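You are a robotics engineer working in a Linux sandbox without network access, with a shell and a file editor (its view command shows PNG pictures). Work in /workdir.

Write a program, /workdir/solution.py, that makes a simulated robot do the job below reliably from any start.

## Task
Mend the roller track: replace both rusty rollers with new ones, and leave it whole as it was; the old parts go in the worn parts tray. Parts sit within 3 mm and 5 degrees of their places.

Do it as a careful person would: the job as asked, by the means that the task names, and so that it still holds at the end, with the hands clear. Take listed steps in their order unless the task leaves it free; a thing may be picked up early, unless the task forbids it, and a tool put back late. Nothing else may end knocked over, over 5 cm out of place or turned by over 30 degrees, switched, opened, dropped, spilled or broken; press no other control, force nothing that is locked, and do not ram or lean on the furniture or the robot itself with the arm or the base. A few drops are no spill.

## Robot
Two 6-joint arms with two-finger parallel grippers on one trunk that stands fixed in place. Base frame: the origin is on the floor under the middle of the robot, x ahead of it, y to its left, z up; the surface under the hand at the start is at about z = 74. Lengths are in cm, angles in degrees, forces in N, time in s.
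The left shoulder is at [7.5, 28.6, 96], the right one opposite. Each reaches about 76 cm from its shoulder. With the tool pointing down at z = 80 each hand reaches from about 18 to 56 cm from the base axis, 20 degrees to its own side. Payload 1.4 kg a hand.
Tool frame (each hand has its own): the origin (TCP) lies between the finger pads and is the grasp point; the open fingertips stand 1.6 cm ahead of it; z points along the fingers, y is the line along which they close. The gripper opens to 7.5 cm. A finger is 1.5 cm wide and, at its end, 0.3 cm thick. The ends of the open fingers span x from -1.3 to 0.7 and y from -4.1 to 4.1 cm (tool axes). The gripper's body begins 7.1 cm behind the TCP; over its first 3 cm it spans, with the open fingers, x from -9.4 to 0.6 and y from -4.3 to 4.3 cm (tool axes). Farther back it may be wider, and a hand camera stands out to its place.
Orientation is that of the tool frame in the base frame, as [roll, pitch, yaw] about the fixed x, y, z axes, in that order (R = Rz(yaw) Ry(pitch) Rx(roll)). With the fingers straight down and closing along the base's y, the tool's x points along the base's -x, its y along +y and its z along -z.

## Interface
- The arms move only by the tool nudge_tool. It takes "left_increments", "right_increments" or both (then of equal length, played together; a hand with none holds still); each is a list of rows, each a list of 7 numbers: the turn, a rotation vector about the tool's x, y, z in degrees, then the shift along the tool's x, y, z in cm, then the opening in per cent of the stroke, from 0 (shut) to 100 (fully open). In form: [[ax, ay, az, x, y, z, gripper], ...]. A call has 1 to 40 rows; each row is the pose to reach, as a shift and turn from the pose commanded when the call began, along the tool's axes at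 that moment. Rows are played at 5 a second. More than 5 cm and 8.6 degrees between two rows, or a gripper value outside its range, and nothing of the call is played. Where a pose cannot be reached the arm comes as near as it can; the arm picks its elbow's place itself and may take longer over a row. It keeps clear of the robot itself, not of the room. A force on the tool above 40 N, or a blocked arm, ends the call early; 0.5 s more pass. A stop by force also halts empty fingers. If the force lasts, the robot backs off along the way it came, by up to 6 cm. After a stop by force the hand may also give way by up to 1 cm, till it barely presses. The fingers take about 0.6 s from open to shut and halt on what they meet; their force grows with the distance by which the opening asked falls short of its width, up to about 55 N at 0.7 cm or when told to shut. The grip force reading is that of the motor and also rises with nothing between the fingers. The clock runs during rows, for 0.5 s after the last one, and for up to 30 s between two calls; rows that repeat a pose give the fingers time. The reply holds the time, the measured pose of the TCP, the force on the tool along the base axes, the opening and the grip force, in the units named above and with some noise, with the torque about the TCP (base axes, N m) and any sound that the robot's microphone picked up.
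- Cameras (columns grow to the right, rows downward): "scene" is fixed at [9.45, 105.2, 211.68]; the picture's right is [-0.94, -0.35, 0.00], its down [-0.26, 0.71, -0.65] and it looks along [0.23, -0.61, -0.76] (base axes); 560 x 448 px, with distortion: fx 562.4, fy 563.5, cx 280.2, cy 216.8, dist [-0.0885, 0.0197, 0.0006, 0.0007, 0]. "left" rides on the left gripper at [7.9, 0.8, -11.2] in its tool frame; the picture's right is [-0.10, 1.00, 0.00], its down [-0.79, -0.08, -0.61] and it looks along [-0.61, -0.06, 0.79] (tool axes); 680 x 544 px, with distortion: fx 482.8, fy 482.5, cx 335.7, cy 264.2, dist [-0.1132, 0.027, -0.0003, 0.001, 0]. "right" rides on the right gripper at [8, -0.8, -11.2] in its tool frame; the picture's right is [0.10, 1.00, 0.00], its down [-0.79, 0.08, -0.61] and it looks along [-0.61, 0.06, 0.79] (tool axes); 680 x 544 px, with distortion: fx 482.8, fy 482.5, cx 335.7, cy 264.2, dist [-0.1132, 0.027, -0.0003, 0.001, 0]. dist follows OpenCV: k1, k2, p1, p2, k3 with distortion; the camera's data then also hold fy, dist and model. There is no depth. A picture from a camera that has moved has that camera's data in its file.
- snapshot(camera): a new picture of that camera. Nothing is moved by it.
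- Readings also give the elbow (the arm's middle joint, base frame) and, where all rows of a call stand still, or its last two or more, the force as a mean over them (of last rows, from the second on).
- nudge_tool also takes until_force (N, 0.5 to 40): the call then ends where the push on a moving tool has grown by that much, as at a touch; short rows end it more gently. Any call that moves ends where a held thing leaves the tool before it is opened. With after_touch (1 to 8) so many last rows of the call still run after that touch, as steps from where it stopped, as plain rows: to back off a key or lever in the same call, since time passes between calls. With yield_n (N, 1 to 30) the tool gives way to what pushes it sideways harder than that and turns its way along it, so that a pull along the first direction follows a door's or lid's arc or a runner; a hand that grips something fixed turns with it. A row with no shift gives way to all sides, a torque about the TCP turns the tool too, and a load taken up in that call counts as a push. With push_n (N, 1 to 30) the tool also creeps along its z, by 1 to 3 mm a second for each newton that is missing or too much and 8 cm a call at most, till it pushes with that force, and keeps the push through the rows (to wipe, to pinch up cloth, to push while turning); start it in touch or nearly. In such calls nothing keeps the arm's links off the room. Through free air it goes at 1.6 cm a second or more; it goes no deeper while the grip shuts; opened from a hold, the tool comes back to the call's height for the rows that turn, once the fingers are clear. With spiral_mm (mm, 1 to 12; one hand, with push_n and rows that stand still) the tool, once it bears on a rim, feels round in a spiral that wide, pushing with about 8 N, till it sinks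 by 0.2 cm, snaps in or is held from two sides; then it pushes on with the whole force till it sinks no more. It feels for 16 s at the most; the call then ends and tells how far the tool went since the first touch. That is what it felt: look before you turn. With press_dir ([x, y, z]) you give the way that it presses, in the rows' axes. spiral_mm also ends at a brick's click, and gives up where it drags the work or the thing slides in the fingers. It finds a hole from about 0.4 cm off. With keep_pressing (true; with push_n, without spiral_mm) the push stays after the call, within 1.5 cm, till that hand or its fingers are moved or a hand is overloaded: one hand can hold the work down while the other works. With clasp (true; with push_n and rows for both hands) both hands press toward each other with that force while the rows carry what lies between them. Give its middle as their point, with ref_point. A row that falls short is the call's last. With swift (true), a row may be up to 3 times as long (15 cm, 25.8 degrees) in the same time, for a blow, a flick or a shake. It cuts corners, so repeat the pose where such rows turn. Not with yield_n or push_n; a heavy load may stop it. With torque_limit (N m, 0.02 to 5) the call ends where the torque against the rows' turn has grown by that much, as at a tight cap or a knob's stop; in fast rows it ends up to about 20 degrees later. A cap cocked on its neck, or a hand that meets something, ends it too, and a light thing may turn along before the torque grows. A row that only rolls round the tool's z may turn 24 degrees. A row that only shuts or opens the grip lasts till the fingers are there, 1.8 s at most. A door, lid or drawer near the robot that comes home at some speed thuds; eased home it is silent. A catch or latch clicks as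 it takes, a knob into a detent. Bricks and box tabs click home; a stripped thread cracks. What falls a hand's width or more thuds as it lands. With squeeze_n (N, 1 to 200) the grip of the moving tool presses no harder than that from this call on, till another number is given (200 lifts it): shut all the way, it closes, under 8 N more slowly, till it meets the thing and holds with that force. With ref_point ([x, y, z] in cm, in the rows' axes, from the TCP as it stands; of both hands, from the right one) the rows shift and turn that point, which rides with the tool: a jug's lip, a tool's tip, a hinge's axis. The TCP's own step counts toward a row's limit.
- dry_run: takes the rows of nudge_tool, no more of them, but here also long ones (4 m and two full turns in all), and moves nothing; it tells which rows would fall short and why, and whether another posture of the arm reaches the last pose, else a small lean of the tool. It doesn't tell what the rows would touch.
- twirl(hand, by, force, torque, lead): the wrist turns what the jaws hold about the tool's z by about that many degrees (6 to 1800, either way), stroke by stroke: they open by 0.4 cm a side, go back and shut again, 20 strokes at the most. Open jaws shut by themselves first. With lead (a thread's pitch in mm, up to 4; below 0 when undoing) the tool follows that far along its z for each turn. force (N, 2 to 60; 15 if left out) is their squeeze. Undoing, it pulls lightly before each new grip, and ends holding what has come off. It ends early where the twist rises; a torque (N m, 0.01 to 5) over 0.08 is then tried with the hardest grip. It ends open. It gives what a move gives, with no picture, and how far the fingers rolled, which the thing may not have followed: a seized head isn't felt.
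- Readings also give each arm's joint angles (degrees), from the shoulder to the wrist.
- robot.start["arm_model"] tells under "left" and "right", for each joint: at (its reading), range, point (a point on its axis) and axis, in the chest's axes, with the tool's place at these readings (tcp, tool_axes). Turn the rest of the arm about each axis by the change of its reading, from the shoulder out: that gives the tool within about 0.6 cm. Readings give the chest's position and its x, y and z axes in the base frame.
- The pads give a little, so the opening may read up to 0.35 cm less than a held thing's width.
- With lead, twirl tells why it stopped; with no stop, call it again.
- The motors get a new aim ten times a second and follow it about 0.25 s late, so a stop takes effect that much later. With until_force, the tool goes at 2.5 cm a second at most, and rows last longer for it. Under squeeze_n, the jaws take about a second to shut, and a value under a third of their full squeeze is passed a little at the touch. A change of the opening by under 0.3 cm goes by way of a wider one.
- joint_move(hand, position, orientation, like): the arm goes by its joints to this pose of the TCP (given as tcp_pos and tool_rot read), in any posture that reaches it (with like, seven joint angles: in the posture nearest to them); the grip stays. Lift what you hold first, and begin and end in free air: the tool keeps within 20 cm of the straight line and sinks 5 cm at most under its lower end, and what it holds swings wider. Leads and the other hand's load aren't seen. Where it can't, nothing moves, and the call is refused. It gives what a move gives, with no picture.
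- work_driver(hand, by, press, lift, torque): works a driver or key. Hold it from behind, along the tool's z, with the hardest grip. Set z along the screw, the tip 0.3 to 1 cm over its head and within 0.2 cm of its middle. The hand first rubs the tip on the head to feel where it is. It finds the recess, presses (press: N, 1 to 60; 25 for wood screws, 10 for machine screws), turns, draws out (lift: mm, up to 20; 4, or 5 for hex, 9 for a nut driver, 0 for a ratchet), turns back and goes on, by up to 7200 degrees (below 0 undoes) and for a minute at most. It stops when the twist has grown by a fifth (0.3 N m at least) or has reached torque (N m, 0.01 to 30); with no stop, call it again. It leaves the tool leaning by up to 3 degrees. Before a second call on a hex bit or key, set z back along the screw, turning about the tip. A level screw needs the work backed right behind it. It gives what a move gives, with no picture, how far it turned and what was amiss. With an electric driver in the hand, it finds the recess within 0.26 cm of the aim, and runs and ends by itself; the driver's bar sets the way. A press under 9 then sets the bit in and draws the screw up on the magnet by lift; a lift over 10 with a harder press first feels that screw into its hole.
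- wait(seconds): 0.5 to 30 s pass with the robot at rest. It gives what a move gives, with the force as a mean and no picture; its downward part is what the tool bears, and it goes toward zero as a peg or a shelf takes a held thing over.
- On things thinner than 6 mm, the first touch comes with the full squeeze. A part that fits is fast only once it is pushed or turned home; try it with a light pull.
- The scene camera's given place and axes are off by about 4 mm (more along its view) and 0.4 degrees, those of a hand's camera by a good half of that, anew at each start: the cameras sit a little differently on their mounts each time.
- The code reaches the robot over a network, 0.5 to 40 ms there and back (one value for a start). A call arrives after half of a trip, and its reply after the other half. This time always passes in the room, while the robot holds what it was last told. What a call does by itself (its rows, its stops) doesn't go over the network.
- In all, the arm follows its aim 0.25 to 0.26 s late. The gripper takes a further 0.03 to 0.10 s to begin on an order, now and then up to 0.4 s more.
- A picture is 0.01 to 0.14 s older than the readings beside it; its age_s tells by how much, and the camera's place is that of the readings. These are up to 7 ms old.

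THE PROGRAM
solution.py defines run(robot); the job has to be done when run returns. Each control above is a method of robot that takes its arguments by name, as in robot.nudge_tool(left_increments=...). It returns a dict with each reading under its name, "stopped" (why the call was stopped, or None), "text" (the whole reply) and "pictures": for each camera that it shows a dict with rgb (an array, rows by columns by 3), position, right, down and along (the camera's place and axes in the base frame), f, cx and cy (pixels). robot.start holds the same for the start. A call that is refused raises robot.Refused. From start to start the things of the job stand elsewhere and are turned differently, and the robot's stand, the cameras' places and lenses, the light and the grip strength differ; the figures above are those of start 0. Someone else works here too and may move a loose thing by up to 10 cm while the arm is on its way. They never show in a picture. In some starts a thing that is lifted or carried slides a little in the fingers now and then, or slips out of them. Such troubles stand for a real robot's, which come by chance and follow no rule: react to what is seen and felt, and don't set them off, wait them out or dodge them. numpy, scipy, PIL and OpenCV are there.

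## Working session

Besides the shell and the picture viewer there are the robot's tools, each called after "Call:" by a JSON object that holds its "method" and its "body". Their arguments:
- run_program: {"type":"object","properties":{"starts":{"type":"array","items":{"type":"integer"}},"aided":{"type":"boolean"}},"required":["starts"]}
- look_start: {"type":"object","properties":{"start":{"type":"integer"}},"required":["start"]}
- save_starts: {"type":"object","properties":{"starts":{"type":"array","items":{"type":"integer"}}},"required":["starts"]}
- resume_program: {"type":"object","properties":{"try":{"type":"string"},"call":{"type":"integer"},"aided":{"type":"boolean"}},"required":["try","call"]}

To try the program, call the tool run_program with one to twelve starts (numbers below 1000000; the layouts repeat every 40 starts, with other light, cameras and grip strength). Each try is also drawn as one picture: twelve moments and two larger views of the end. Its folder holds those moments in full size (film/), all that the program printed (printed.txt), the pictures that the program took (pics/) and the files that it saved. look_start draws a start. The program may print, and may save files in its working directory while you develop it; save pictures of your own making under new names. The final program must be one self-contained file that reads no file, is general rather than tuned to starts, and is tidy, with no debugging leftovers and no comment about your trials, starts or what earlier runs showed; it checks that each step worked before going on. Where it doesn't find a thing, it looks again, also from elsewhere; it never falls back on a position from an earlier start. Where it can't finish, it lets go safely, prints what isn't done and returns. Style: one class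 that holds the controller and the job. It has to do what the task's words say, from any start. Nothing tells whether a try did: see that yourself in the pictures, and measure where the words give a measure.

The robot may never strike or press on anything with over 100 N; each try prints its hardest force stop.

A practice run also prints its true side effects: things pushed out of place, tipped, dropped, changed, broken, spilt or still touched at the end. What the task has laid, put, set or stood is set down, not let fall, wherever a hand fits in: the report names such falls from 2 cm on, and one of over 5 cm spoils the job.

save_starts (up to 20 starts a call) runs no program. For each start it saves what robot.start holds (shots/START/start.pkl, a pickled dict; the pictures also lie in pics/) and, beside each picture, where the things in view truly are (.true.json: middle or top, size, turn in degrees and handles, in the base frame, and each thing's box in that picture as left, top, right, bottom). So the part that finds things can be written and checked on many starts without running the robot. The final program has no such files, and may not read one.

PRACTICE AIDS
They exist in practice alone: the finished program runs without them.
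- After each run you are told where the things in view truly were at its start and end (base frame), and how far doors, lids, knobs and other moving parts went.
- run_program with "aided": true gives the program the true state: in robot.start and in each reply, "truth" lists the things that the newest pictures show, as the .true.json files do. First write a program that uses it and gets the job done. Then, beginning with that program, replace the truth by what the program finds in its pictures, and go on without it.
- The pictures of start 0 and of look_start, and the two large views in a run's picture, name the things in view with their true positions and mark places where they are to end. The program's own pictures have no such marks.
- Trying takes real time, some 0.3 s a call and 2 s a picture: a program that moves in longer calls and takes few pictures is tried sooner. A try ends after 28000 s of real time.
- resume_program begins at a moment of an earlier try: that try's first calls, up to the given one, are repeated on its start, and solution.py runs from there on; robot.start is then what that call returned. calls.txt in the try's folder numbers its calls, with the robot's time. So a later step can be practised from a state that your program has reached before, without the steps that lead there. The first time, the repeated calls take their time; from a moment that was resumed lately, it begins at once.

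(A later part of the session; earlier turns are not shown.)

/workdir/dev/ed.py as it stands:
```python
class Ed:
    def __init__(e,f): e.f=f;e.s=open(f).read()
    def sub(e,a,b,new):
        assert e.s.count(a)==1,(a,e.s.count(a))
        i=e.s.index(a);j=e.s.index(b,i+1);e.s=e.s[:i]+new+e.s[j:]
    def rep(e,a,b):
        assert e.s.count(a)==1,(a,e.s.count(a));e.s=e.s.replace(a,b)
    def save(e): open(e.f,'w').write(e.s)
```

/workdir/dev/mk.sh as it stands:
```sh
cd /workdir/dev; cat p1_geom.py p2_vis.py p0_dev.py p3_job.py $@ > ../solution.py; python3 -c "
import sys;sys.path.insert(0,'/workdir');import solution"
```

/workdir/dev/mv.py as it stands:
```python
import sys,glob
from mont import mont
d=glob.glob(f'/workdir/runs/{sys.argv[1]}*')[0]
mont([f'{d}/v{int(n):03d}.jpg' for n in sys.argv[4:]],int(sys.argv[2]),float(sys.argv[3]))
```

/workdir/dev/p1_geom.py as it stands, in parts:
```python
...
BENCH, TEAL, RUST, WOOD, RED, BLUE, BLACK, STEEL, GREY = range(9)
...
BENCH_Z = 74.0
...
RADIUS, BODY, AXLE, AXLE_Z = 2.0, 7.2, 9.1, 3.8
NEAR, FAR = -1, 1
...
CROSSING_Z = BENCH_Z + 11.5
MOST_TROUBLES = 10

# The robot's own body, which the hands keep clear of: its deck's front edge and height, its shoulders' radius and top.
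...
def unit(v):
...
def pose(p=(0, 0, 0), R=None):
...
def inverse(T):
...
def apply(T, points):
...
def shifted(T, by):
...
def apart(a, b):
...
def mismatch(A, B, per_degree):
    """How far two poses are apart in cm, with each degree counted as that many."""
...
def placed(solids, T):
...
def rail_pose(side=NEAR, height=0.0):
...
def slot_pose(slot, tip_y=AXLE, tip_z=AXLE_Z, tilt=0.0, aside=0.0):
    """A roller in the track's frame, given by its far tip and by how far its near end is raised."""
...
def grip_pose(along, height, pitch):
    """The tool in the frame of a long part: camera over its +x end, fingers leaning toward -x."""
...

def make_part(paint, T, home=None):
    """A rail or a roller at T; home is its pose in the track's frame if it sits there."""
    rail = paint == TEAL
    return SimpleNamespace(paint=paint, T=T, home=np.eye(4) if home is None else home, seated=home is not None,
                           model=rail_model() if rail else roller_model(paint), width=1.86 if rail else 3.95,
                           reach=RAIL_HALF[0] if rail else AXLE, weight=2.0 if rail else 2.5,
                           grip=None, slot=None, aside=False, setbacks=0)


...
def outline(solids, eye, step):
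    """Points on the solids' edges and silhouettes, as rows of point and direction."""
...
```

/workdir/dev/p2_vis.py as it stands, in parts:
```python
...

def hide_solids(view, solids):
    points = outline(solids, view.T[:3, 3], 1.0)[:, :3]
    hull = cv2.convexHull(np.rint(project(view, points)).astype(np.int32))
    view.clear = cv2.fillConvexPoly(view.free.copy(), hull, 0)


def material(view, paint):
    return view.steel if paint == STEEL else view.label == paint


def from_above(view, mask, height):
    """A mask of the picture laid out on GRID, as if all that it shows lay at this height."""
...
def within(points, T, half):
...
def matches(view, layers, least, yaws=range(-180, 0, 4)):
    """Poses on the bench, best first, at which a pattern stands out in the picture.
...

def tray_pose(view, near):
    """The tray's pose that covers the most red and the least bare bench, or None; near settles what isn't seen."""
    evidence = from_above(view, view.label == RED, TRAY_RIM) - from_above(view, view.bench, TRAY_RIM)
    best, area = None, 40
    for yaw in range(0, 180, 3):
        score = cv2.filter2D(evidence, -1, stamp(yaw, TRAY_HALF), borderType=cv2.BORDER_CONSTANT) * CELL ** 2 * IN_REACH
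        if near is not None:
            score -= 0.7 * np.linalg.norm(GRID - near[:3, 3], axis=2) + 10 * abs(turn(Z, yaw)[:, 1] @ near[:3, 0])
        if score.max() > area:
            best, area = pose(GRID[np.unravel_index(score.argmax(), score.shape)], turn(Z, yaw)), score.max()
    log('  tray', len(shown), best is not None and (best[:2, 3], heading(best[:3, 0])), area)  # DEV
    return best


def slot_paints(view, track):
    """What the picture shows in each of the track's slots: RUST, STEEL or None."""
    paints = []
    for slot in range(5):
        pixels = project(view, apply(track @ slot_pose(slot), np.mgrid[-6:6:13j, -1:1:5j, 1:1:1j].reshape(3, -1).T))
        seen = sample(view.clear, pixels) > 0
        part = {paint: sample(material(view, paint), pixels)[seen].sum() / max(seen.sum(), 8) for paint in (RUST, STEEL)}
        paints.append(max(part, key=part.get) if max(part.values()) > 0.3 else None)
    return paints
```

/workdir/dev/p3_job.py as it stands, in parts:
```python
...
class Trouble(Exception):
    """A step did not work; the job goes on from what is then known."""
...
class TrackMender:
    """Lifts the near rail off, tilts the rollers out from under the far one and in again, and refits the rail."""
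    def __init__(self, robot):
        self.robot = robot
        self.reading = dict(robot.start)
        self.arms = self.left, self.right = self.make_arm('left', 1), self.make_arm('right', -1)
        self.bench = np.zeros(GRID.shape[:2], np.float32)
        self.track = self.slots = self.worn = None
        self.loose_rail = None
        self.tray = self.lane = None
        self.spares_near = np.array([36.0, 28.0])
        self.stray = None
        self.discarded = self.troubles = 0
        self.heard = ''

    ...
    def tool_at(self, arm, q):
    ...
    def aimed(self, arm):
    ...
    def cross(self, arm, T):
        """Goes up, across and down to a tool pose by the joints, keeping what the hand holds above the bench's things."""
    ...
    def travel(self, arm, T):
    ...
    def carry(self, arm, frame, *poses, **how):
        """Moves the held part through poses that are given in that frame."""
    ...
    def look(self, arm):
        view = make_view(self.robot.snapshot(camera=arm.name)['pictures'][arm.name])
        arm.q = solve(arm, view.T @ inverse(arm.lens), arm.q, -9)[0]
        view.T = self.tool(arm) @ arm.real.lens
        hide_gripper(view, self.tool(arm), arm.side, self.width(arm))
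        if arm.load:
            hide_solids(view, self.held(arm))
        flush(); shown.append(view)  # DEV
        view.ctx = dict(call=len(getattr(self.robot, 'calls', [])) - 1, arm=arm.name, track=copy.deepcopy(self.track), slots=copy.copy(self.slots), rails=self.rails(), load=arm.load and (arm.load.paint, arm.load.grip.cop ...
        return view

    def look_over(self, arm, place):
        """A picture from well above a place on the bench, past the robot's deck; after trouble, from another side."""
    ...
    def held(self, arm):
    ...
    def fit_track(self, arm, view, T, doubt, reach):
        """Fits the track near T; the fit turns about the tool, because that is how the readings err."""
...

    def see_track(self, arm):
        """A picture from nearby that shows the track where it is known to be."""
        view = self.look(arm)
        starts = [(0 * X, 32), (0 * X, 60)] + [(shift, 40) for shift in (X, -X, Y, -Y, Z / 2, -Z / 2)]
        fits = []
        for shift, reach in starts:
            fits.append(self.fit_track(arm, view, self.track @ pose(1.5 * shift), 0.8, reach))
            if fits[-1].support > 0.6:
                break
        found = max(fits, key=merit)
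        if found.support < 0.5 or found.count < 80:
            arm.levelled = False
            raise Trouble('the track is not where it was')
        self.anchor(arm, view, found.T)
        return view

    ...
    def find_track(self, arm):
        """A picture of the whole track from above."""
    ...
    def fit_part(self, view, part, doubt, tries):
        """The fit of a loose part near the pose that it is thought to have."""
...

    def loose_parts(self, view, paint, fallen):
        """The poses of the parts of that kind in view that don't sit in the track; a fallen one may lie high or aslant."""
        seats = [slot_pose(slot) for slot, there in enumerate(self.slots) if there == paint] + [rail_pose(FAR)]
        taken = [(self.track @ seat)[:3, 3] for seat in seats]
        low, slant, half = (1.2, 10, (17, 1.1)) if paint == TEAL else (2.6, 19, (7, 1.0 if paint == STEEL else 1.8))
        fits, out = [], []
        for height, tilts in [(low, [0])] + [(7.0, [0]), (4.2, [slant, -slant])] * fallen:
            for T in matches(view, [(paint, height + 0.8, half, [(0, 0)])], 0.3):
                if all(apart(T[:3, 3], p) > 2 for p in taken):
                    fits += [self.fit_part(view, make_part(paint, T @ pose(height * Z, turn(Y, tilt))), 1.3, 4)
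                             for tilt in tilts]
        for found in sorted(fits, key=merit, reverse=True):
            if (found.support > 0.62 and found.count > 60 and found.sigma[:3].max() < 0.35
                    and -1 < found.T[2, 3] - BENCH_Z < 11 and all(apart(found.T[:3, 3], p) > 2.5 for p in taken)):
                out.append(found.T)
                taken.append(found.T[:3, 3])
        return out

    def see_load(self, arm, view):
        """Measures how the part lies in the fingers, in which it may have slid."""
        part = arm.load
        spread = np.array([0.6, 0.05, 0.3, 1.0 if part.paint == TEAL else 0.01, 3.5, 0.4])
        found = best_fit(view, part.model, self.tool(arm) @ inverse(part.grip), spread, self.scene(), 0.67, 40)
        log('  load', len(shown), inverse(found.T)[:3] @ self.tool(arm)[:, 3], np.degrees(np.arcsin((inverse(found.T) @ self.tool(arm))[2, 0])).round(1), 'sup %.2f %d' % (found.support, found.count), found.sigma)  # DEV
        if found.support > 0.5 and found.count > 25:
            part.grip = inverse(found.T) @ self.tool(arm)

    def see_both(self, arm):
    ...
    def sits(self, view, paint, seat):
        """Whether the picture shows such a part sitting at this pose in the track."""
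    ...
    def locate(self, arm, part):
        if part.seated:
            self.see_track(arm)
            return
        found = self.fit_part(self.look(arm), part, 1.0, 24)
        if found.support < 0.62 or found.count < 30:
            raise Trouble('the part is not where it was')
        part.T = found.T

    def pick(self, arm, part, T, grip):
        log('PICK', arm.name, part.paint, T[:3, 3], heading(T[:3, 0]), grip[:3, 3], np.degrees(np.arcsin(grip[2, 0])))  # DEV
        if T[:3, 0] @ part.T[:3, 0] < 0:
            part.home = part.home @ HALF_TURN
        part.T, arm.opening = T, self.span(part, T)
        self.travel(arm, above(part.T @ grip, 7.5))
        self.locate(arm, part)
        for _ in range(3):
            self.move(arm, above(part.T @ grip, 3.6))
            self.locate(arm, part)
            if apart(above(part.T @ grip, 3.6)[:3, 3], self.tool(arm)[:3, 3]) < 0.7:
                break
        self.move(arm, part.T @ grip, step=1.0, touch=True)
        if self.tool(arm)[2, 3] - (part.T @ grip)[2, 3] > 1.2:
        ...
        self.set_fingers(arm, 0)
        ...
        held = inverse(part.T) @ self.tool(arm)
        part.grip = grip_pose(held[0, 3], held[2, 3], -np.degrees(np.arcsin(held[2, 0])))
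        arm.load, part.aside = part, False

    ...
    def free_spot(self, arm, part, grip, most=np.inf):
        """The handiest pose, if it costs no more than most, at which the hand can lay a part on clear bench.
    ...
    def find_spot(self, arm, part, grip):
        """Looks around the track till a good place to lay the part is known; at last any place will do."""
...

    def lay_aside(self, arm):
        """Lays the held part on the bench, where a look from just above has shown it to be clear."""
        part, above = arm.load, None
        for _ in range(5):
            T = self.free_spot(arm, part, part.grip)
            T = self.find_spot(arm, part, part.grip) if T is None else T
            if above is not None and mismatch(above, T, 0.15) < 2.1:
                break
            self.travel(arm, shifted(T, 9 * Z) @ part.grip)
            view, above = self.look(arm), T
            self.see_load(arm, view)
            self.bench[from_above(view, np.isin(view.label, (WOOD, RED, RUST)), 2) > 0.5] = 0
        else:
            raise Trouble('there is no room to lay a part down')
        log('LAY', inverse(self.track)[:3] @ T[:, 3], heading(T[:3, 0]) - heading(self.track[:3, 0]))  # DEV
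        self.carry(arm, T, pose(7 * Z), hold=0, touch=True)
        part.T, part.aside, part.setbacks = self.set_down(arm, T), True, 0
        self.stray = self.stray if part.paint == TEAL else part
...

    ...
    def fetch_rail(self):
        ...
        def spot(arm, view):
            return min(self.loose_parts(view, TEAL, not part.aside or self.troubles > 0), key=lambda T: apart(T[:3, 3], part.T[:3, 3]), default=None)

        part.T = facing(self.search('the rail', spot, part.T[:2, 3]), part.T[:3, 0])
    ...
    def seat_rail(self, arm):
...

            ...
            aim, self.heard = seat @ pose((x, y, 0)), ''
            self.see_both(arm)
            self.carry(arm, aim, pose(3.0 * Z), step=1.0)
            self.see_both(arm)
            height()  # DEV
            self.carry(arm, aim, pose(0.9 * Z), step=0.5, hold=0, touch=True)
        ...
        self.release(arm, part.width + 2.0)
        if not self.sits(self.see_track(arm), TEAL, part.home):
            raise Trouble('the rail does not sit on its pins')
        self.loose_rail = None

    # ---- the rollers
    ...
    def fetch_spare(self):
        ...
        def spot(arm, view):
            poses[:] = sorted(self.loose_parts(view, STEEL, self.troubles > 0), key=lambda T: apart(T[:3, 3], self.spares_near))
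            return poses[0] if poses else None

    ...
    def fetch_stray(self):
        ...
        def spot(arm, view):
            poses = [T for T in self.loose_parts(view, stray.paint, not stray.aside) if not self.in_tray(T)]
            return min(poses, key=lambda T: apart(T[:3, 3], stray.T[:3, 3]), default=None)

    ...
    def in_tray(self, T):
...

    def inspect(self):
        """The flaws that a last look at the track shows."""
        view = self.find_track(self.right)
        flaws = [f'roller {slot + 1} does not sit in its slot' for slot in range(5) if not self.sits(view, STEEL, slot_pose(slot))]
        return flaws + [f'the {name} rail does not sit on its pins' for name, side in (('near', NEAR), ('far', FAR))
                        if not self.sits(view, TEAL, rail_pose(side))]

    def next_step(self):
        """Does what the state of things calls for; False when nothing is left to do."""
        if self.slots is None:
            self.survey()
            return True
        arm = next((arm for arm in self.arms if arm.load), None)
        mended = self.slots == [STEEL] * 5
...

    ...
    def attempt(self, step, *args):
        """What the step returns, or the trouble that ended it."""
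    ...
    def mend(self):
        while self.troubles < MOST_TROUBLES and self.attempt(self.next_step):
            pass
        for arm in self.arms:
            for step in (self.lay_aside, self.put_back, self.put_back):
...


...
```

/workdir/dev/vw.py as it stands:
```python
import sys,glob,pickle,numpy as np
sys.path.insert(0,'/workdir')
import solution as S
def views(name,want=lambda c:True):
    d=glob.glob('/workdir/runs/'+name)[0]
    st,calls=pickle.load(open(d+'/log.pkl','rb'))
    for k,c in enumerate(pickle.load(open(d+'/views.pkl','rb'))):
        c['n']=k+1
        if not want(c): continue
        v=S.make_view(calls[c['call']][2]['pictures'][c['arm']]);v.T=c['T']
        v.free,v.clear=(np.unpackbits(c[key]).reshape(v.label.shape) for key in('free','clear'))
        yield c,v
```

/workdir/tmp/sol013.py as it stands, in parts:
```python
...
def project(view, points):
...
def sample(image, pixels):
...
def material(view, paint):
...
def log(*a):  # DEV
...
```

```bash
cd /workdir/dev; cat > e37.py <<'E'
from ed import Ed
g=Ed('p1_geom.py')
g.rep("""def make_part(paint, T, home=None):""",'''def lean_of(grip):
    return -np.degrees(np.arcsin(grip[2, 0]))


def make_part(paint, T, home=None):''')
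g.rep("""                           grip=None, slot=None, aside=False, setbacks=0)""","""                           proof=0.75 if rail else 0.62, grip=None, slot=None, aside=False, setbacks=0)""")
g.save()
v=Ed('p2_vis.py')
v.rep("def tray_pose(view, near):",'''def tilted(view, T, rise):
    """The pose of a long part that looks the same as at the level pose T, with one end so much higher than its middle."""
    eye, ends = view.T[:3, 3], apply(T, [-BODY * X, BODY * X])
    a, b = eye + (ends - eye) * (1 + np.array([[-rise], [rise]]) / (T[2, 3] - eye[2]))
    x, y = unit(b - a), unit(np.cross(Z, b - a))
    return pose((a + b) / 2, np.c_[x, y, np.cross(x, y)])


def tray_pose(view, near):''')
v.save()
e=Ed('p3_job.py')
e.sub("    def see_track(self, arm):","        found = max(fits, key=merit)",'''    def see_track(self, arm):
        """A picture from nearby that shows where the hand is over the track; its joints' play may have misled it."""
        view, tool = self.look(arm), self.tool(arm)
        guesses = [tool, tool, self.aimed(arm)] + [self.tool_at(arm, arm.q + play * np.eye(6)[3]) for play in (-4, 4)]
        guesses += [shifted(tool, 1.5 * way) for way in (X, -X, Y, -Y, Z / 2, -Z / 2)]
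        fits = []
        for guess, reach in zip(guesses, [32, 60] + [40] * 9):
            fits.append(self.fit_track(arm, view, tool @ inverse(guess) @ self.track, 0.8, reach))
            if fits[-1].support > 0.6:
                break
''')
e.sub("        low, slant, half = ","    def see_load",'''        low, slant, half = (1.2, 1.2, (17, 1.1)) if paint == TEAL else (2.6, 2.5, (7, 1.0 if paint == STEEL else 1.8))
        part, fits, out = make_part(paint, None), [], []
        for height, rises in [(low, [0])] + [(7.0, [0]), (4.3, [slant, -slant])] * fallen:
            for T, rise in product(matches(view, [(paint, height + 0.8, half, [(0, 0)])], 0.3), rises):
                if all(apart(T[:3, 3], p) > 2 for p in taken):
                    part.T = tilted(view, shifted(T, height * Z), rise)
                    fits.append(self.fit_part(view, part, 1.3, 4))
        for found in sorted(fits, key=merit, reverse=True):
            middle = found.T[:3, 3]
            if (found.support > part.proof and found.count > 60 and found.sigma[:3].max() < 0.5
                    and -1 < middle[2] - BENCH_Z < 11 and all(apart(middle, p) > 2.5 for p in taken)
                    and not any(within(middle, T, (part.reach, 2.5)) for T in out)):
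                out.append(found.T)
        return out

''')
e.rep("if found.support < 0.62 or found.count < 30:","if found.support < part.proof or found.count < 30:")
e.rep("held[2, 3], -np.degrees(np.arcsin(held[2, 0])))","held[2, 3], lean_of(held))")
e.sub("    def lay_aside(self, arm):","        log('LAY'",'''    def lay_aside(self, arm):
        """Lays the held part where a look from just above shows clear bench; if it hangs askew, the bench rights it."""
        part, seen = arm.load, None
        for _ in range(5):
            grip = grip_pose(part.grip[0, 3], part.grip[2, 3], np.clip(lean_of(part.grip), -3, 37))
            T = self.free_spot(arm, part, grip)
            T = self.find_spot(arm, part, grip) if T is None else T
            if seen is not None and mismatch(seen, T, 0.15) < 2.1:
                break
            self.travel(arm, shifted(T, 9 * Z) @ grip)
            view, seen = self.look(arm), T
            self.see_load(arm, view)
            self.bench[from_above(view, np.isin(view.label, (WOOD, RED, RUST)), 2) > 0.5] = 0
        else:
            raise Trouble('there is no room to lay a part down')
        part.grip = grip
''')
e.rep("""        if not self.sits(self.see_track(arm), TEAL, part.home):
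            raise Trouble('the rail does not sit on its pins')
        self.loose_rail = None
""","""        self.loose_rail = None
        if not self.sits(self.see_track(arm), TEAL, part.home):
            self.loose_rail = part
            raise Trouble('the rail does not sit on its pins')
""")
e.rep("""            self.see_both(arm)
            self.carry(arm, self.track, slot_pose(slot, 6.5, z + 0.5, 13), step=1.0)""","""            self.see_both(arm)
            if not 2 < lean_of(part.grip) < 45:
                raise Trouble('the roller has turned in the fingers')
            self.carry(arm, self.track, slot_pose(slot, 6.5, z + 0.5, 13), step=1.0)""")
e.sub("    def inspect(self):","    def next_step",'''    def inspect(self):
        """The flaws that a last look at the track shows, and a second look from over the doubtful part bears out."""
        seats = [(f'roller {slot + 1}', STEEL, slot_pose(slot)) for slot in range(5)]
        seats += [(f'the {name} rail', TEAL, rail_pose(side)) for name, side in (('near', NEAR), ('far', FAR))]
        view, flaws = self.find_track(self.right), []
        for name, paint, seat in seats:
            if not self.sits(view, paint, seat):
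                self.look_over(self.right, (self.track @ seat)[:3, 3])
                if not self.sits(self.see_track(self.right), paint, seat):
                    flaws.append(name + ' does not sit in its place')
        return flaws

''')
e.rep("""        while self.troubles < MOST_TROUBLES and self.attempt(self.next_step):
            pass
""","""        for _ in range(MOST_STEPS):
            if self.troubles >= MOST_TROUBLES or not self.attempt(self.next_step):
                break
""")
e.save()
g=Ed('p1_geom.py')
g.rep("MOST_TROUBLES = 10\n","\n# When the job is given up.\nMOST_STEPS, MOST_TROUBLES = 80, 12\n")
g.save()
E
python3 e37.py && sh mk.sh; cat > t37.py <<'E'
import sys,time,glob,pickle,numpy as np,re
from vw import views,S
from types import SimpleNamespace as N
S.log=lambda *a:None
for d in sys.argv[1:]:
    st=pickle.load(open('/workdir/runs/'+d+'/log.pkl','rb'))[0];m=S.TrackMender(N(start=st))
    txt=open('/workdir/runs/'+d+'/dev.txt').read()
    S_={int(n):(w,r) for w,n,r in re.findall(r'search (a stray roller|a new roller|the rail) (\d+) \[[^\]]*\] (.*)',txt)}
    k=0
    for c,v in views(d,lambda c:c['n'] in S_):
        w,r=S_[c['n']];k+=1
        if k>12: break
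        m.track,m.slots=c['track'],c['slots'];m.loose_rail=len(c['rails'])==1
        paints=[S.TEAL] if 'rail' in w else [S.STEEL] if 'new' in w or S.RUST not in c['slots'] and c['slots'].count(None)<2 else [S.STEEL,S.RUST]
        t0=time.time();o=''
        for p in paints:
            for T in m.loose_parts(v,p,True): o+=' | %d %s %.0f'%(p,T[:3,3].round(1),np.degrees(np.arcsin(T[2,0])))
        print(d,c['n'],w[:7],r,o,'%.1fs'%(time.time()-t0),flush=True)
E
python3 t37.py 013_start31 013_start37 013_start25 > /workdir/tmp/a.txt & python3 t37.py 013_start34 013_start33 013_start39 013_start35 013_start18 > /workdir/tmp/b.txt; wait; cat /workdir/tmp/a.txt /workdir/tmp/b.txt
```

```text
013_start31 20 a new r [39.32 24.62 76.42]  | 7 [46.  24.5 76.3] -1 | 7 [39.3 24.6 76.4] -1 | 7 [42.8 21.1 77. ] -16 4.8s
013_start31 25 a stray [34.65  6.89 76.14]  | 7 [34.6  7.  76.8] -6 | 7 [46.5 25.  76.7] -0 7.9s
013_start31 29 a stray None  | 7 [ 46.9 -15.1  78.3] -21 6.3s
013_start31 32 a stray None  | 7 [ 46.9 -14.9  78.3] -21 6.3s
013_start31 34 a stray None  | 7 [ 46.9 -15.1  78.3] -21 6.3s
013_start31 36 a stray [46.07 24.68 76.63]  | 7 [46.1 24.7 76.6] 0 3.6s
013_start31 41 a stray [34.11 11.72 75.89]  | 7 [34.1 11.7 75.9] 0 4.0s
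013_start37 15 a new r [39.02 31.82 76.5 ]  | 7 [39.  31.8 76.5] -0 | 7 [45.7 31.8 76.3] -2 4.3s
013_start37 19 a stray None  | 7 [38.  -8.6 78.3] -21 6.5s
013_start37 23 a stray [45.71 32.16 76.1 ]  | 7 [45.7 32.2 76.1] -1 3.7s
013_start37 33 a stray [30.56 27.09 75.63]  | 7 [30.6 27.1 75.6] 1 4.8s
013_start37 36 a stray [31.1  23.95 75.58]  | 7 [31.1 23.9 75.6] -1 6.9s
013_start25 10 a stray [47.29  0.17 78.33]  | 7 [48.3 24.9 76.4] -0 8.4s
013_start25 19 a new r [41.29 23.53 76.33]  | 7 [41.3 23.5 76.3] -0 | 7 [47.8 25.3 76.1] 1 | 7 [45.1 24.8 77.8] -12 6.1s
013_start25 26 a stray [34.33 24.31 75.65]  | 7 [34.3 24.3 75.6] -1 | 7 [47.9 25.3 76.1] 1 | 7 [42.9 23.4 81.2] -2 7.3s
013_start25 34 a new r [47.88 25.44 76.6 ]  | 7 [47.9 25.4 76.6] 1 2.2s
013_start25 42 the rai [33.05 -4.9  74.91]  | 1 [33.  -4.9 74.9] -1 4.7s
013_start34 17 a new r [37.41 17.35 76.02]  | 7 [37.4 17.4 76. ] -0 | 7 [44.  16.6 75.9] -0 3.4s
013_start34 18 a new r [37.49 17.54 76.45]  | 7 [37.5 17.5 76.4] -1 | 7 [44.1 16.8 76.3] -1 7.0s
013_start34 26 a new r [43.96 16.52 76.38]  | 7 [44.  16.5 76.4] -1 4.4s
013_start34 34 the rai [ 27.22 -10.01  75.13]  | 1 [ 27.1 -10.1  75.6] 1 4.7s
013_start34 37 the rai [30.25 -2.43 74.79]  | 1 [27.5 -9.5 74.8] -1 3.5s
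013_start34 65 the rai None  | 1 [ 25.5 -14.9  74.8] -1 3.7s
013_start34 69 the rai [28.01 -7.62 75.17]  | 1 [ 25.1 -15.2  75.7] 1 3.9s
013_start34 97 the rai [27.84 -7.72 75.21]  | 1 [ 25.3 -14.6  75.5] 1 4.7s
013_start34 100 the rai None  | 1 [ 25.6 -14.5  74.8] -1 2.5s
013_start34 103 the rai [27.96 -7.55 75.37]  | 1 [ 25.6 -14.5  74.8] -0 3.8s
013_start34 131 the rai [27.32 -7.87 75.46]  | 1 [ 24.9 -14.8  75. ] -0 4.7s
013_start33 16 a stray [ 49.79 -14.56  78.29]  | 2 [ 49.8 -14.6  78.3] -21 7.0s
013_start33 21 a new r [41.1  22.81 76.45]  | 7 [41.1 22.8 76.4] -0 | 7 [47.7 22.7 76.3] 1 5.4s
013_start33 28 a stray [34.46 21.64 75.64]  | 7 [34.4 21.6 75.7] 1 | 7 [47.7 22.6 76.3] 0 6.9s
013_start33 36 a new r [47.74 22.8  76.6 ]  | 7 [47.7 22.8 76.6] -0 3.6s
013_start33 53 a stray [35.25 19.83 75.57]  | 7 [35.  19.9 76. ] 5 | 7 [61.8  8.6 81.5] 16 6.8s
013_start33 61 the rai [ 35.7  -15.81  74.78]  | 1 [ 35.7 -15.8  74.8] 1 7.2s
013_start39 12 a stray [42.5  -9.66 78.4 ]  | 2 [42.5 -9.7 78.4] -21 8.3s
013_start39 21 a new r [37.08 25.1  76.56]  | 7 [43.7 25.5 76.5] 0 | 7 [37.1 25.1 76.6] -0 5.5s
013_start39 25 a stray [33.4   9.28 76.33]  | 7 [33.4  9.3 76.3] 0 7.9s
013_start39 33 a new r [43.63 25.48 76.58]  | 7 [43.6 25.5 76.6] -0 4.8s
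013_start39 41 the rai [ 27.1  -15.5   74.76]  | 1 [ 27.1 -15.5  74.8] -1 4.3s
013_start35 19 a new r [41.63 35.27 76.59]  | 7 [41.6 35.3 76.6] -0 | 7 [48.1 33.  76.2] 0 | 7 [44.9 33.5 80.2] -0 5.5s
013_start35 20 a new r [41.45 35.48 76.65]  | 7 [47.7 33.3 76.5] -0 | 7 [41.4 35.5 76.6] -0 5.5s
013_start35 28 a new r [47.72 33.12 76.43]  | 7 [47.7 33.1 76.4] -0 4.4s
013_start35 31 a stray [47.27 33.04 76.4 ]  | 7 [47.3 33.  76.4] -0 3.4s
013_start35 39 the rai [ 40.39 -23.51  74.72]  | 1 [ 40.4 -23.5  74.7] -1 7.2s
013_start18 17 a new r [31.4  31.26 76.6 ]  | 7 [31.4 31.3 76.7] 0 6.8s
013_start18 24 a stray [39.43 16.48 75.53]  | 7 [39.4 16.5 75.5] -0 | 7 [61.3 -4.7 77.7] 39 7.9s
013_start18 32 a new r [24.29 31.72 76.3 ]  | 7 [24.3 31.7 76.3] -0 | 7 [61.3 16.7 75.5] 51 7.9s
013_start18 40 the rai [49.13 -8.54 75.08]  | 1 [49.1 -8.5 75.1] -0 | 1 [ 38.6 -16.   79.9] 1 7.2s
013_start18 43 the rai [49.   -8.59 75.63]  | 1 [48.7 -9.2 76.4] 1 5.4s
```

```bash
cd /workdir/dev; cat > t38.py <<'E'
import sys,time,glob,pickle,numpy as np,re
from vw import views,S
from types import SimpleNamespace as N
S.log=lambda *a:None
def inner(v,T,paint):
    px=S.project(v,S.apply(T,np.mgrid[-6:6:13j,-1:1:5j,0:0:1j].reshape(3,-1).T));seen=S.sample(v.clear,px)>0
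    return S.sample(S.material(v,paint),px)[seen].mean()
for d,n,p in [('013_start25',10,2),('013_start31',20,7),('013_start25',19,7),('013_start25',26,7),('013_start33',53,7),('013_start35',19,7),('013_start18',24,7),('013_start18',32,7),('013_start31',29,7),('013_start31',32,7),('013_start37',19,7),('013_start18',40,1)]:
    st=pickle.load(open('/workdir/runs/'+d+'/log.pkl','rb'))[0];m=S.TrackMender(N(start=st))
    for c,v in views(d,lambda c:c['n']==n):
        m.track,m.slots=c['track'],c['slots'];m.loose_rail=len(c['rails'])==1
        F=[];f0=m.fit_part
        m.fit_part=lambda *a:(F.append(f0(*a)),F[-1])[1]
        out=m.loose_parts(v,p,True)
        print(d,n)
        for f in F:
            if any(f.T is T for T in out) or (not out and f.support>.4): print('   ',f.T[:3,3].round(1),'%.0f'%np.degrees(np.arcsin(f.T[2,0])),'%.2f %d'%(f.support,f.count),f.sigma[:3],'in %.2f'%inner(v,f.T,p))
E
python3 t38.py
```

```text
013_start25 10
    [47.3  0.2 78.4] -21 0.61 103 [0.05 0.08 0.1 ] in 1.00
013_start31 20
    [46.  24.5 76.3] -1 0.86 137 [0.03 0.11 0.15] in 0.80
    [39.3 24.6 76.4] -1 0.81 129 [0.02 0.08 0.14] in 0.72
    [42.8 21.1 77. ] -16 0.69 83 [0.13 0.18 0.26] in 0.00
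013_start25 19
    [41.3 23.5 76.3] -0 0.83 133 [0.02 0.06 0.11] in 0.60
    [47.8 25.3 76.1] 1 0.80 91 [0.03 0.12 0.16] in 0.64
    [45.1 24.8 77.8] -12 0.63 91 [0.09 0.12 0.16] in 0.13
013_start25 26
    [47.9 25.3 76.1] 1 0.76 124 [0.02 0.09 0.11] in 0.75
    [34.3 24.3 75.6] -1 0.95 155 [0.02 0.04 0.08] in 0.78
    [42.9 23.4 81.2] -2 0.75 73 [0.07 0.23 0.28] in 0.22
013_start33 53
    [35.  19.9 76. ] 5 0.94 166 [0.05 0.06 0.08] in 0.75
    [61.8  8.6 81.5] 16 0.75 123 [0.07 0.21 0.1 ] in 0.63
013_start35 19
    [48.1 33.  76.2] 0 0.84 96 [0.08 0.23 0.32] in 0.81
    [41.6 35.3 76.6] -0 0.85 142 [0.06 0.09 0.17] in 0.79
    [44.9 33.5 80.2] -0 0.73 79 [0.06 0.22 0.3 ] in 0.60
013_start18 24
    [39.4 16.5 75.5] -0 0.90 159 [0.08 0.02 0.12] in 0.80
    [61.3 -4.7 77.7] 39 0.69 125 [0.12 0.15 0.35] in 0.32
013_start18 32
    [24.3 31.7 76.3] -0 0.81 132 [0.01 0.03 0.06] in 0.68
    [61.3 16.7 75.5] 51 0.79 77 [0.07 0.06 0.29] in 0.84
013_start31 29
    [ 46.9 -15.1  78.3] -21 0.96 150 [0.05 0.08 0.1 ] in 0.60
013_start31 32
    [ 46.9 -14.9  78.3] -21 0.97 153 [0.04 0.07 0.1 ] in 0.58
013_start37 19
    [38.  -8.6 78.3] -21 0.96 152 [0.05 0.08 0.1 ] in 0.80
013_start18 40
    [49.1 -8.5 75.1] -0 1.00 181 [0.05 0.07 0.14] in 1.00
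    [ 38.6 -16.   79.9] 1 0.81 73 [0.43 0.1  0.44] in 1.00
```

```bash
cd /workdir/dev; cat > e38.py <<'E'
from ed import Ed
g=Ed('p1_geom.py')
g.rep("proof=0.75 if rail else 0.62, grip","proof={TEAL: 0.75, STEEL: 0.66, RUST: 0.52}[paint],\n                           grip")
g.save()
v=Ed('p2_vis.py')
v.sub("def hide_solids(view, solids):","def material",'''def without(view, mask, solids):
    """A mask of the picture with these solids blotted out."""
    points = outline(solids, view.T[:3, 3], 1.0)[:, :3]
    return cv2.fillConvexPoly(mask.astype(np.uint8), cv2.convexHull(np.rint(project(view, points)).astype(np.int32)), 0)


''')
v.sub("def slot_paints(view, track):","\n    return paints",'''def cover(view, mask, T):
    """The share of a long part's middle stretch that falls on a mask of the picture."""
    pixels = project(view, apply(T, np.mgrid[-6:6:13j, -1:1:5j, 0.5:0.5:1j].reshape(3, -1).T))
    seen = sample(view.clear, pixels) > 0
    return sample(mask, pixels)[seen].sum() / max(seen.sum(), 8)


def slot_paints(view, track):
    """What the picture shows in each of the track's slots: RUST, STEEL or None."""
    paints = []
    for slot in range(5):
        shares = {paint: cover(view, material(view, paint), track @ slot_pose(slot)) for paint in (RUST, STEEL)}
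        paints.append(max(shares, key=shares.get) if max(shares.values()) > 0.3 else None)''')
v.save()
e=Ed('p3_job.py')
e.rep("hide_solids(view, self.held(arm))","view.clear = without(view, view.free, self.held(arm))")
e.sub("    def loose_parts(self","    def see_load",'''    def loose_parts(self, view, paint, fallen_at):
        """The poses of the loose parts of that kind in view. Where one has fallen, it may lie high or aslant."""
        seats = [slot_pose(slot) for slot, there in enumerate(self.slots) if there == paint] + [rail_pose(FAR)]
        low, slant, half = (1.2, 1.2, (17, 1.1)) if paint == TEAL else (2.6, 2.5, (7, 1.0 if paint == STEEL else 1.8))
        part, shown, fits, out = make_part(paint, None), material(view, paint), [], []

        def seated(T):
            offsets = [np.abs(apply(inverse(self.track @ seat), T[:3, 3])) for seat in seats]
            return (np.array(offsets) < (part.reach, 2, 2)).all(1).any()

        for height, rises in [(low, [0])] + [(7.0, [0]), (4.3, [slant, -slant])] * (fallen_at is not None):
            for T, rise in product(matches(view, [(paint, height + 0.8, half, [(0, 0)])], 0.3), rises):
                if height == low or apart(T[:3, 3], fallen_at) < 16:
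                    part.T = tilted(view, shifted(T, height * Z), rise)
                    fits.append(self.fit_part(view, part, 1.3, 4))
        for found in sorted(fits, key=merit, reverse=True):
            if (found.support > part.proof and found.count > 60 and found.sigma[:3].max() < 0.5
                    and -1 < found.T[2, 3] - BENCH_Z < 11 and abs(found.T[2, 0]) < 0.55
                    and cover(view, shown, found.T) > 0.4):
                shown = without(view, shown, placed(part.model, found.T))
                out += [] if seated(found.T) else [found.T]
        return out

'''.replace('shown','showing'))
e.rep("""            return min(self.loose_parts(view, TEAL, not part.aside or self.troubles > 0), key=lambda T: apart(T[:3, 3], part.T[:3, 3]), default=None)
""","""            poses = self.loose_parts(view, TEAL, None if part.aside and not self.troubles else part.T[:3, 3])
            return min(poses, key=lambda T: apart(T[:3, 3], part.T[:3, 3]), default=None)
""")
e.rep("""            poses[:] = sorted(self.loose_parts(view, STEEL, self.troubles > 0), key=lambda T: apart(T[:3, 3], self.spares_near))
""","""            poses[:] = self.loose_parts(view, STEEL, self.spares_near if self.troubles else None)
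            poses.sort(key=lambda T: apart(T[:3, 3], self.spares_near))
""")
e.rep("""            poses = [T for T in self.loose_parts(view, stray.paint, not stray.aside) if not self.in_tray(T)]
            return min(poses, key""","""            poses = self.loose_parts(view, stray.paint, None if stray.aside and not self.troubles else stray.T[:3, 3])
            poses = [T for T in poses if not self.in_tray(T)]
            return min(poses, key""")
e.save()
t=Ed('t37.py')
t.rep("(int(n)" if 0 else "S_={int(n):(w,r) for w,n,r in re.findall(r'search (a stray roller|a new roller|the rail) (\\d+) \\[[^\\]]*\\] (.*)',txt)}","S_={int(n):(w,r,pl) for w,n,pl,r in re.findall(r'search (a stray roller|a new roller|the rail) (\\d+) [\\[(]([^\\])]*)[\\])] (.*)',txt)}")
t.rep("w,r=S_[c['n']]","w,r,pl=S_[c['n']];pl=np.array(pl.replace(',',' ').split(),float)")
t.rep("m.loose_parts(v,p,True)","m.loose_parts(v,p,pl)")
t.save()
E
python3 e38.py && sh mk.sh; python3 t37.py 013_start31 013_start37 013_start25 013_start32 > /workdir/tmp/a.txt & python3 t37.py 013_start33 013_start39 013_start35 013_start18 013_start36 > /workdir/tmp/b.txt; wait; cat /workdir/tmp/a.txt /workdir/tmp/b.txt | sed 's/013_start//'
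```

```text
31 20 a new r [39.32 24.62 76.42]  | 7 [46.  24.5 76.3] -1 | 7 [39.3 24.6 76.4] -1 4.7s
31 25 a stray [34.65  6.89 76.14]  | 7 [34.6  7.  76.8] -6 | 7 [46.5 25.  76.7] -0 4.3s
31 29 a stray None  | 7 [ 46.9 -15.1  78.3] -21 5.3s
31 30 a stray None  | 7 [ 46.8 -14.9  78.4] -21 | 7 [56.2 -1.7 80.5] -0 4.7s
31 31 a stray [ 47.82 -15.19  79.26]  | 2 [ 45.4 -43.   76.6] 2 4.7s
31 32 a stray None  | 7 [ 46.9 -14.9  78.3] -21 5.4s
31 33 a stray [ 47.62 -14.99  77.81]  3.5s
31 34 a stray None  | 7 [ 46.9 -15.1  78.3] -21 5.3s
31 35 a stray [46.28 24.58 76.64]  | 7 [46.3 24.6 76.6] -0 4.4s
31 36 a stray [46.07 24.68 76.63]  | 7 [46.1 24.7 76.6] 0 3.8s
31 41 a stray [34.11 11.72 75.89]  | 7 [34.1 11.7 75.9] 0 3.8s
37 15 a new r [39.02 31.82 76.5 ]  | 7 [39.  31.8 76.5] -0 | 7 [45.7 31.8 76.3] -2 4.0s
37 19 a stray None  | 7 [38.  -8.6 78.3] -21 5.6s
37 20 a stray None  | 7 [38.1 -8.9 78.2] -21 5.3s
37 21 a stray None  | 7 [38.3 -7.5 78.3] -22 5.3s
37 22 a stray [42.88 30.23 80.48]  | 7 [45.9 32.2 76.4] -0 5.5s
37 23 a stray [45.71 32.16 76.1 ]  | 7 [45.7 32.2 76.1] -1 3.9s
37 33 a stray [30.56 27.09 75.63]  | 7 [30.6 27.1 75.6] 1 4.0s
37 36 a stray [31.1  23.95 75.58]  | 7 [31.1 23.9 75.6] -1 4.2s
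25 10 a stray [47.29  0.17 78.33]  | 7 [48.3 24.9 76.4] -0 | 2 [47.3  0.2 78.4] -21 6.5s
25 19 a new r [41.29 23.53 76.33]  | 7 [41.3 23.5 76.3] -0 | 7 [47.8 25.3 76.1] 1 3.6s
25 26 a stray [34.33 24.31 75.65]  | 7 [34.3 24.3 75.6] -1 | 7 [47.9 25.3 76.1] 1 4.7s
25 34 a new r [47.88 25.44 76.6 ]  | 7 [47.9 25.4 76.6] 1 2.3s
25 42 the rai [33.05 -4.9  74.91]  | 1 [33.  -4.9 74.9] -1 4.2s
32 19 a new r [37.37 23.52 76.32]  | 7 [37.4 23.5 76.3] 0 | 7 [30.9 24.7 76.4] -0 4.4s
32 26 a stray [ 22.05 -23.58  76.22]  | 7 [ 22.  -23.6  76.2] -0 3.8s
32 27 a stray [ 22.   -23.57  76.21]  | 7 [ 22.  -23.6  76.2] -0 3.6s
32 29 a stray [ 22.16 -29.41  76.31]  | 7 [ 22.2 -29.4  76.3] -0 4.9s
32 32 a stray [ 25.72 -28.87  76.44]  | 7 [ 25.7 -28.9  76.4] 2 5.8s
32 40 a new r [30.94 24.68 76.34]  | 7 [30.9 24.7 76.3] -0 3.5s
32 48 the rai [ 50.62 -45.87  75.26]  | 1 [ 50.6 -45.9  75.3] 1 6.4s
33 16 a stray [ 49.79 -14.56  78.29]  | 2 [ 49.8 -14.6  78.3] -21 6.2s
33 21 a new r [41.1  22.81 76.45]  | 7 [41.1 22.8 76.4] -0 | 7 [47.7 22.7 76.3] 1 4.2s
33 28 a stray [34.46 21.64 75.64]  | 7 [34.4 21.6 75.7] 1 | 7 [47.7 22.6 76.3] 0 6.3s
33 36 a new r [47.74 22.8  76.6 ]  | 7 [47.7 22.8 76.6] -0 3.3s
33 53 a stray [35.25 19.83 75.57]  | 7 [35.  19.9 76. ] 5 3.6s
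33 61 the rai [ 35.7  -15.81  74.78]  | 1 [ 35.7 -15.8  74.8] 1 4.9s
39 12 a stray [42.5  -9.66 78.4 ]  | 2 [42.5 -9.7 78.4] -21 6.0s
39 21 a new r [37.08 25.1  76.56]  | 7 [43.7 25.5 76.5] 0 | 7 [37.1 25.1 76.6] -0 4.7s
39 25 a stray [33.4   9.28 76.33]  | 7 [33.4  9.3 76.3] 0 3.7s
39 33 a new r [43.63 25.48 76.58]  | 7 [43.6 25.5 76.6] -0 3.4s
39 41 the rai [ 27.1  -15.5   74.76]  | 1 [ 27.1 -15.5  74.8] -1 4.5s
35 19 a new r [41.63 35.27 76.59]  | 7 [41.6 35.3 76.6] -0 | 7 [48.1 33.  76.2] 0 4.5s
35 20 a new r [41.45 35.48 76.65]  | 7 [47.7 33.3 76.5] -0 | 7 [41.4 35.5 76.6] -0 4.9s
35 28 a new r [47.72 33.12 76.43]  | 7 [47.7 33.1 76.4] -0 3.1s
35 31 a stray [47.27 33.04 76.4 ]  | 7 [47.3 33.  76.4] -0 2.3s
35 39 the rai [ 40.39 -23.51  74.72]  | 1 [ 40.4 -23.5  74.7] -1 6.2s
18 17 a new r [31.4  31.26 76.6 ]  | 7 [31.4 31.3 76.7] 0 3.0s
18 24 a stray [39.43 16.48 75.53]  | 7 [39.4 16.5 75.5] -0 5.7s
18 32 a new r [24.29 31.72 76.3 ]  | 7 [24.3 31.7 76.3] -0 3.5s
18 40 the rai [49.13 -8.54 75.08]  | 1 [49.1 -8.5 75.1] -0 7.1s
18 43 the rai [49.   -8.59 75.63]  | 1 [48.7 -9.2 76.4] 1 5.9s
36 21 a new r [36.4  39.25 76.53]  | 7 [36.4 39.2 76.5] -0 | 7 [43.1 40.3 76.3] 0 4.0s
36 22 a new r [36.3  39.48 76.42]  | 7 [36.3 39.5 76.4] -1 | 7 [42.8 40.5 76.4] -1 3.8s
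36 26 a stray [ 33.85 -10.07  75.6 ]  | 7 [ 33.8 -10.2  75.9] -4 3.1s
36 34 a new r [42.76 40.29 76.58]  | 7 [42.8 40.3 76.6] -0 2.5s
36 42 the rai [ 59.56 -35.73  74.46]  4.0s
36 49 the rai [40.77 -0.69 79.57]  | 1 [40.8 -0.7 79.6] 0 4.9s
```

```bash
cd /workdir/dev; grep -B12 -A6 "search the rail 42" /workdir/runs/013_start36/dev.txt | grep -v move | awk '/sup 0.[6-9]|sup 1|search|PICK/' | cut -c1-150; cat > t39.py <<'E'
import glob,numpy as np
from vw import views,S
for d in sorted(glob.glob('/workdir/runs/01[23]*')):
    try:
        last=None
        for c,v in views(d.split('/')[-1],lambda c:'look_over' in c['by'] and c['n']<4 and c['slots'] is None):
            last=v
        tr=[c['track'] for c,_ in views(d.split('/')[-1],lambda c:c['n']==5)][0]
    except Exception as e: continue
    print(d[-7:],np.array([S.cover(last,S.material(last,p),tr@S.slot_pose(k)) for k,p in enumerate([7,2,7,2,7])]).round(2))
E
python3 t39.py; python3 mv.py 013_start36 2 0.8 42 43
```

```text
  part 42 [ 58.65 -36.15  75.3 ] [ 3.65  1.35 -2.9  -5.44 10.04  0.12] sup 0.65 118 [0.33 0.1  0.4  1.98 0.77 0.31]
  part 42 [ 58.88 -36.17  75.43] [ 3.88  1.33 -2.77 -3.51 -8.59  1.23] sup 0.72 133 [0.34 0.1  0.3  1.97 0.7  0.18]
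  part 42 [ 59.08 -36.03  75.15] [-0.92  0.47 -3.05 -1.83 -8.8   0.92] sup 0.72 133 [0.33 0.1  0.29 1.97 0.69 0.17]
  part 42 [ 55.03 -37.11  75.82] [ 5.03  1.39 -2.38 -7.23  2.62 -2.  ] sup 0.60 89 [0.73 0.11 0.45 2.1  2.27 0.58]
search the rail 42 [ 59.81 -35.67] [ 59.56 -35.73  74.46]
PICK right 1 [ 59.56 -35.73  74.46] -167.7803030263624 [3.7 0.  0.9] -20.0
  part 43 [ 59.64 -35.82  74.73] [ 0.08 -0.1   0.28  0.33  0.17 -0.03] sup 0.93 98 [0.24 0.05 0.14 2.65 0.45 0.08]
  part 44 [ 59.52 -36.03  74.85] [-0.12 -0.21  0.12  0.18  0.17 -0.2 ] sup 1.00 112 [0.23 0.05 0.08 2.57 0.34 0.06]
start16 [0.9  1.   0.83 1.   0.79]
start23 [1.   1.   0.91 1.   0.97]
start24 [0.79 0.94 0.82 0.98 0.98]
start26 [0.89 1.   0.94 1.   0.98]
start27 [0.88 1.   0.8  1.   0.82]
start28 [0.96 1.   0.77 1.   0.8 ]
start29 [0.98 1.   1.   1.   1.  ]
start30 [0.8  1.   0.64 1.   0.8 ]
_start6 [0.81 1.   0.83 1.   0.8 ]
start18 [0.71 1.   0.55 1.   0.74]
start25 [0.8  1.   0.91 1.   0.98]
start31 [0.59 1.   0.69 1.   0.85]
start32 [0.81 1.   0.74 1.   0.77]
start33 [0.89 1.   0.89 1.   0.88]
start34 [0.62 1.   0.69 1.   0.47]
start35 [0.81 1.   0.86 1.   0.91]
start36 [0.82 1.   0.8  1.   0.82]
start37 [0.76 1.   0.8  1.   0.92]
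start38 [1. 1. 1. 1. 1.]
start39 [0.85 1.   0.91 1.   0.77]
```

View /workdir/tmp/m.png

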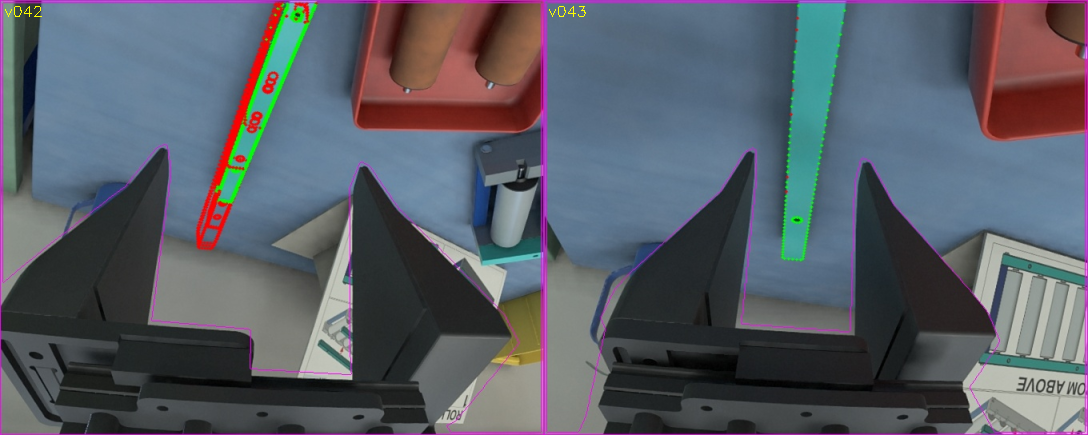

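```bash
cd /workdir/dev; python3 - <<'E'
from ed import Ed
g=Ed('p1_geom.py')
g.rep("proof={TEAL: 0.75, STEEL: 0.66, RUST: 0.52}[paint]","proof={TEAL: 0.63, STEEL: 0.66, RUST: 0.5}[paint]")
g.save()
e=Ed('p3_job.py')
e.rep("if found.support < part.proof or found.count < 30:","if found.support < part.proof + 0.1 or found.count < 30:")
e.save()
E
: > fault.txt; sh mk.sh
```

```text
(no output)
```

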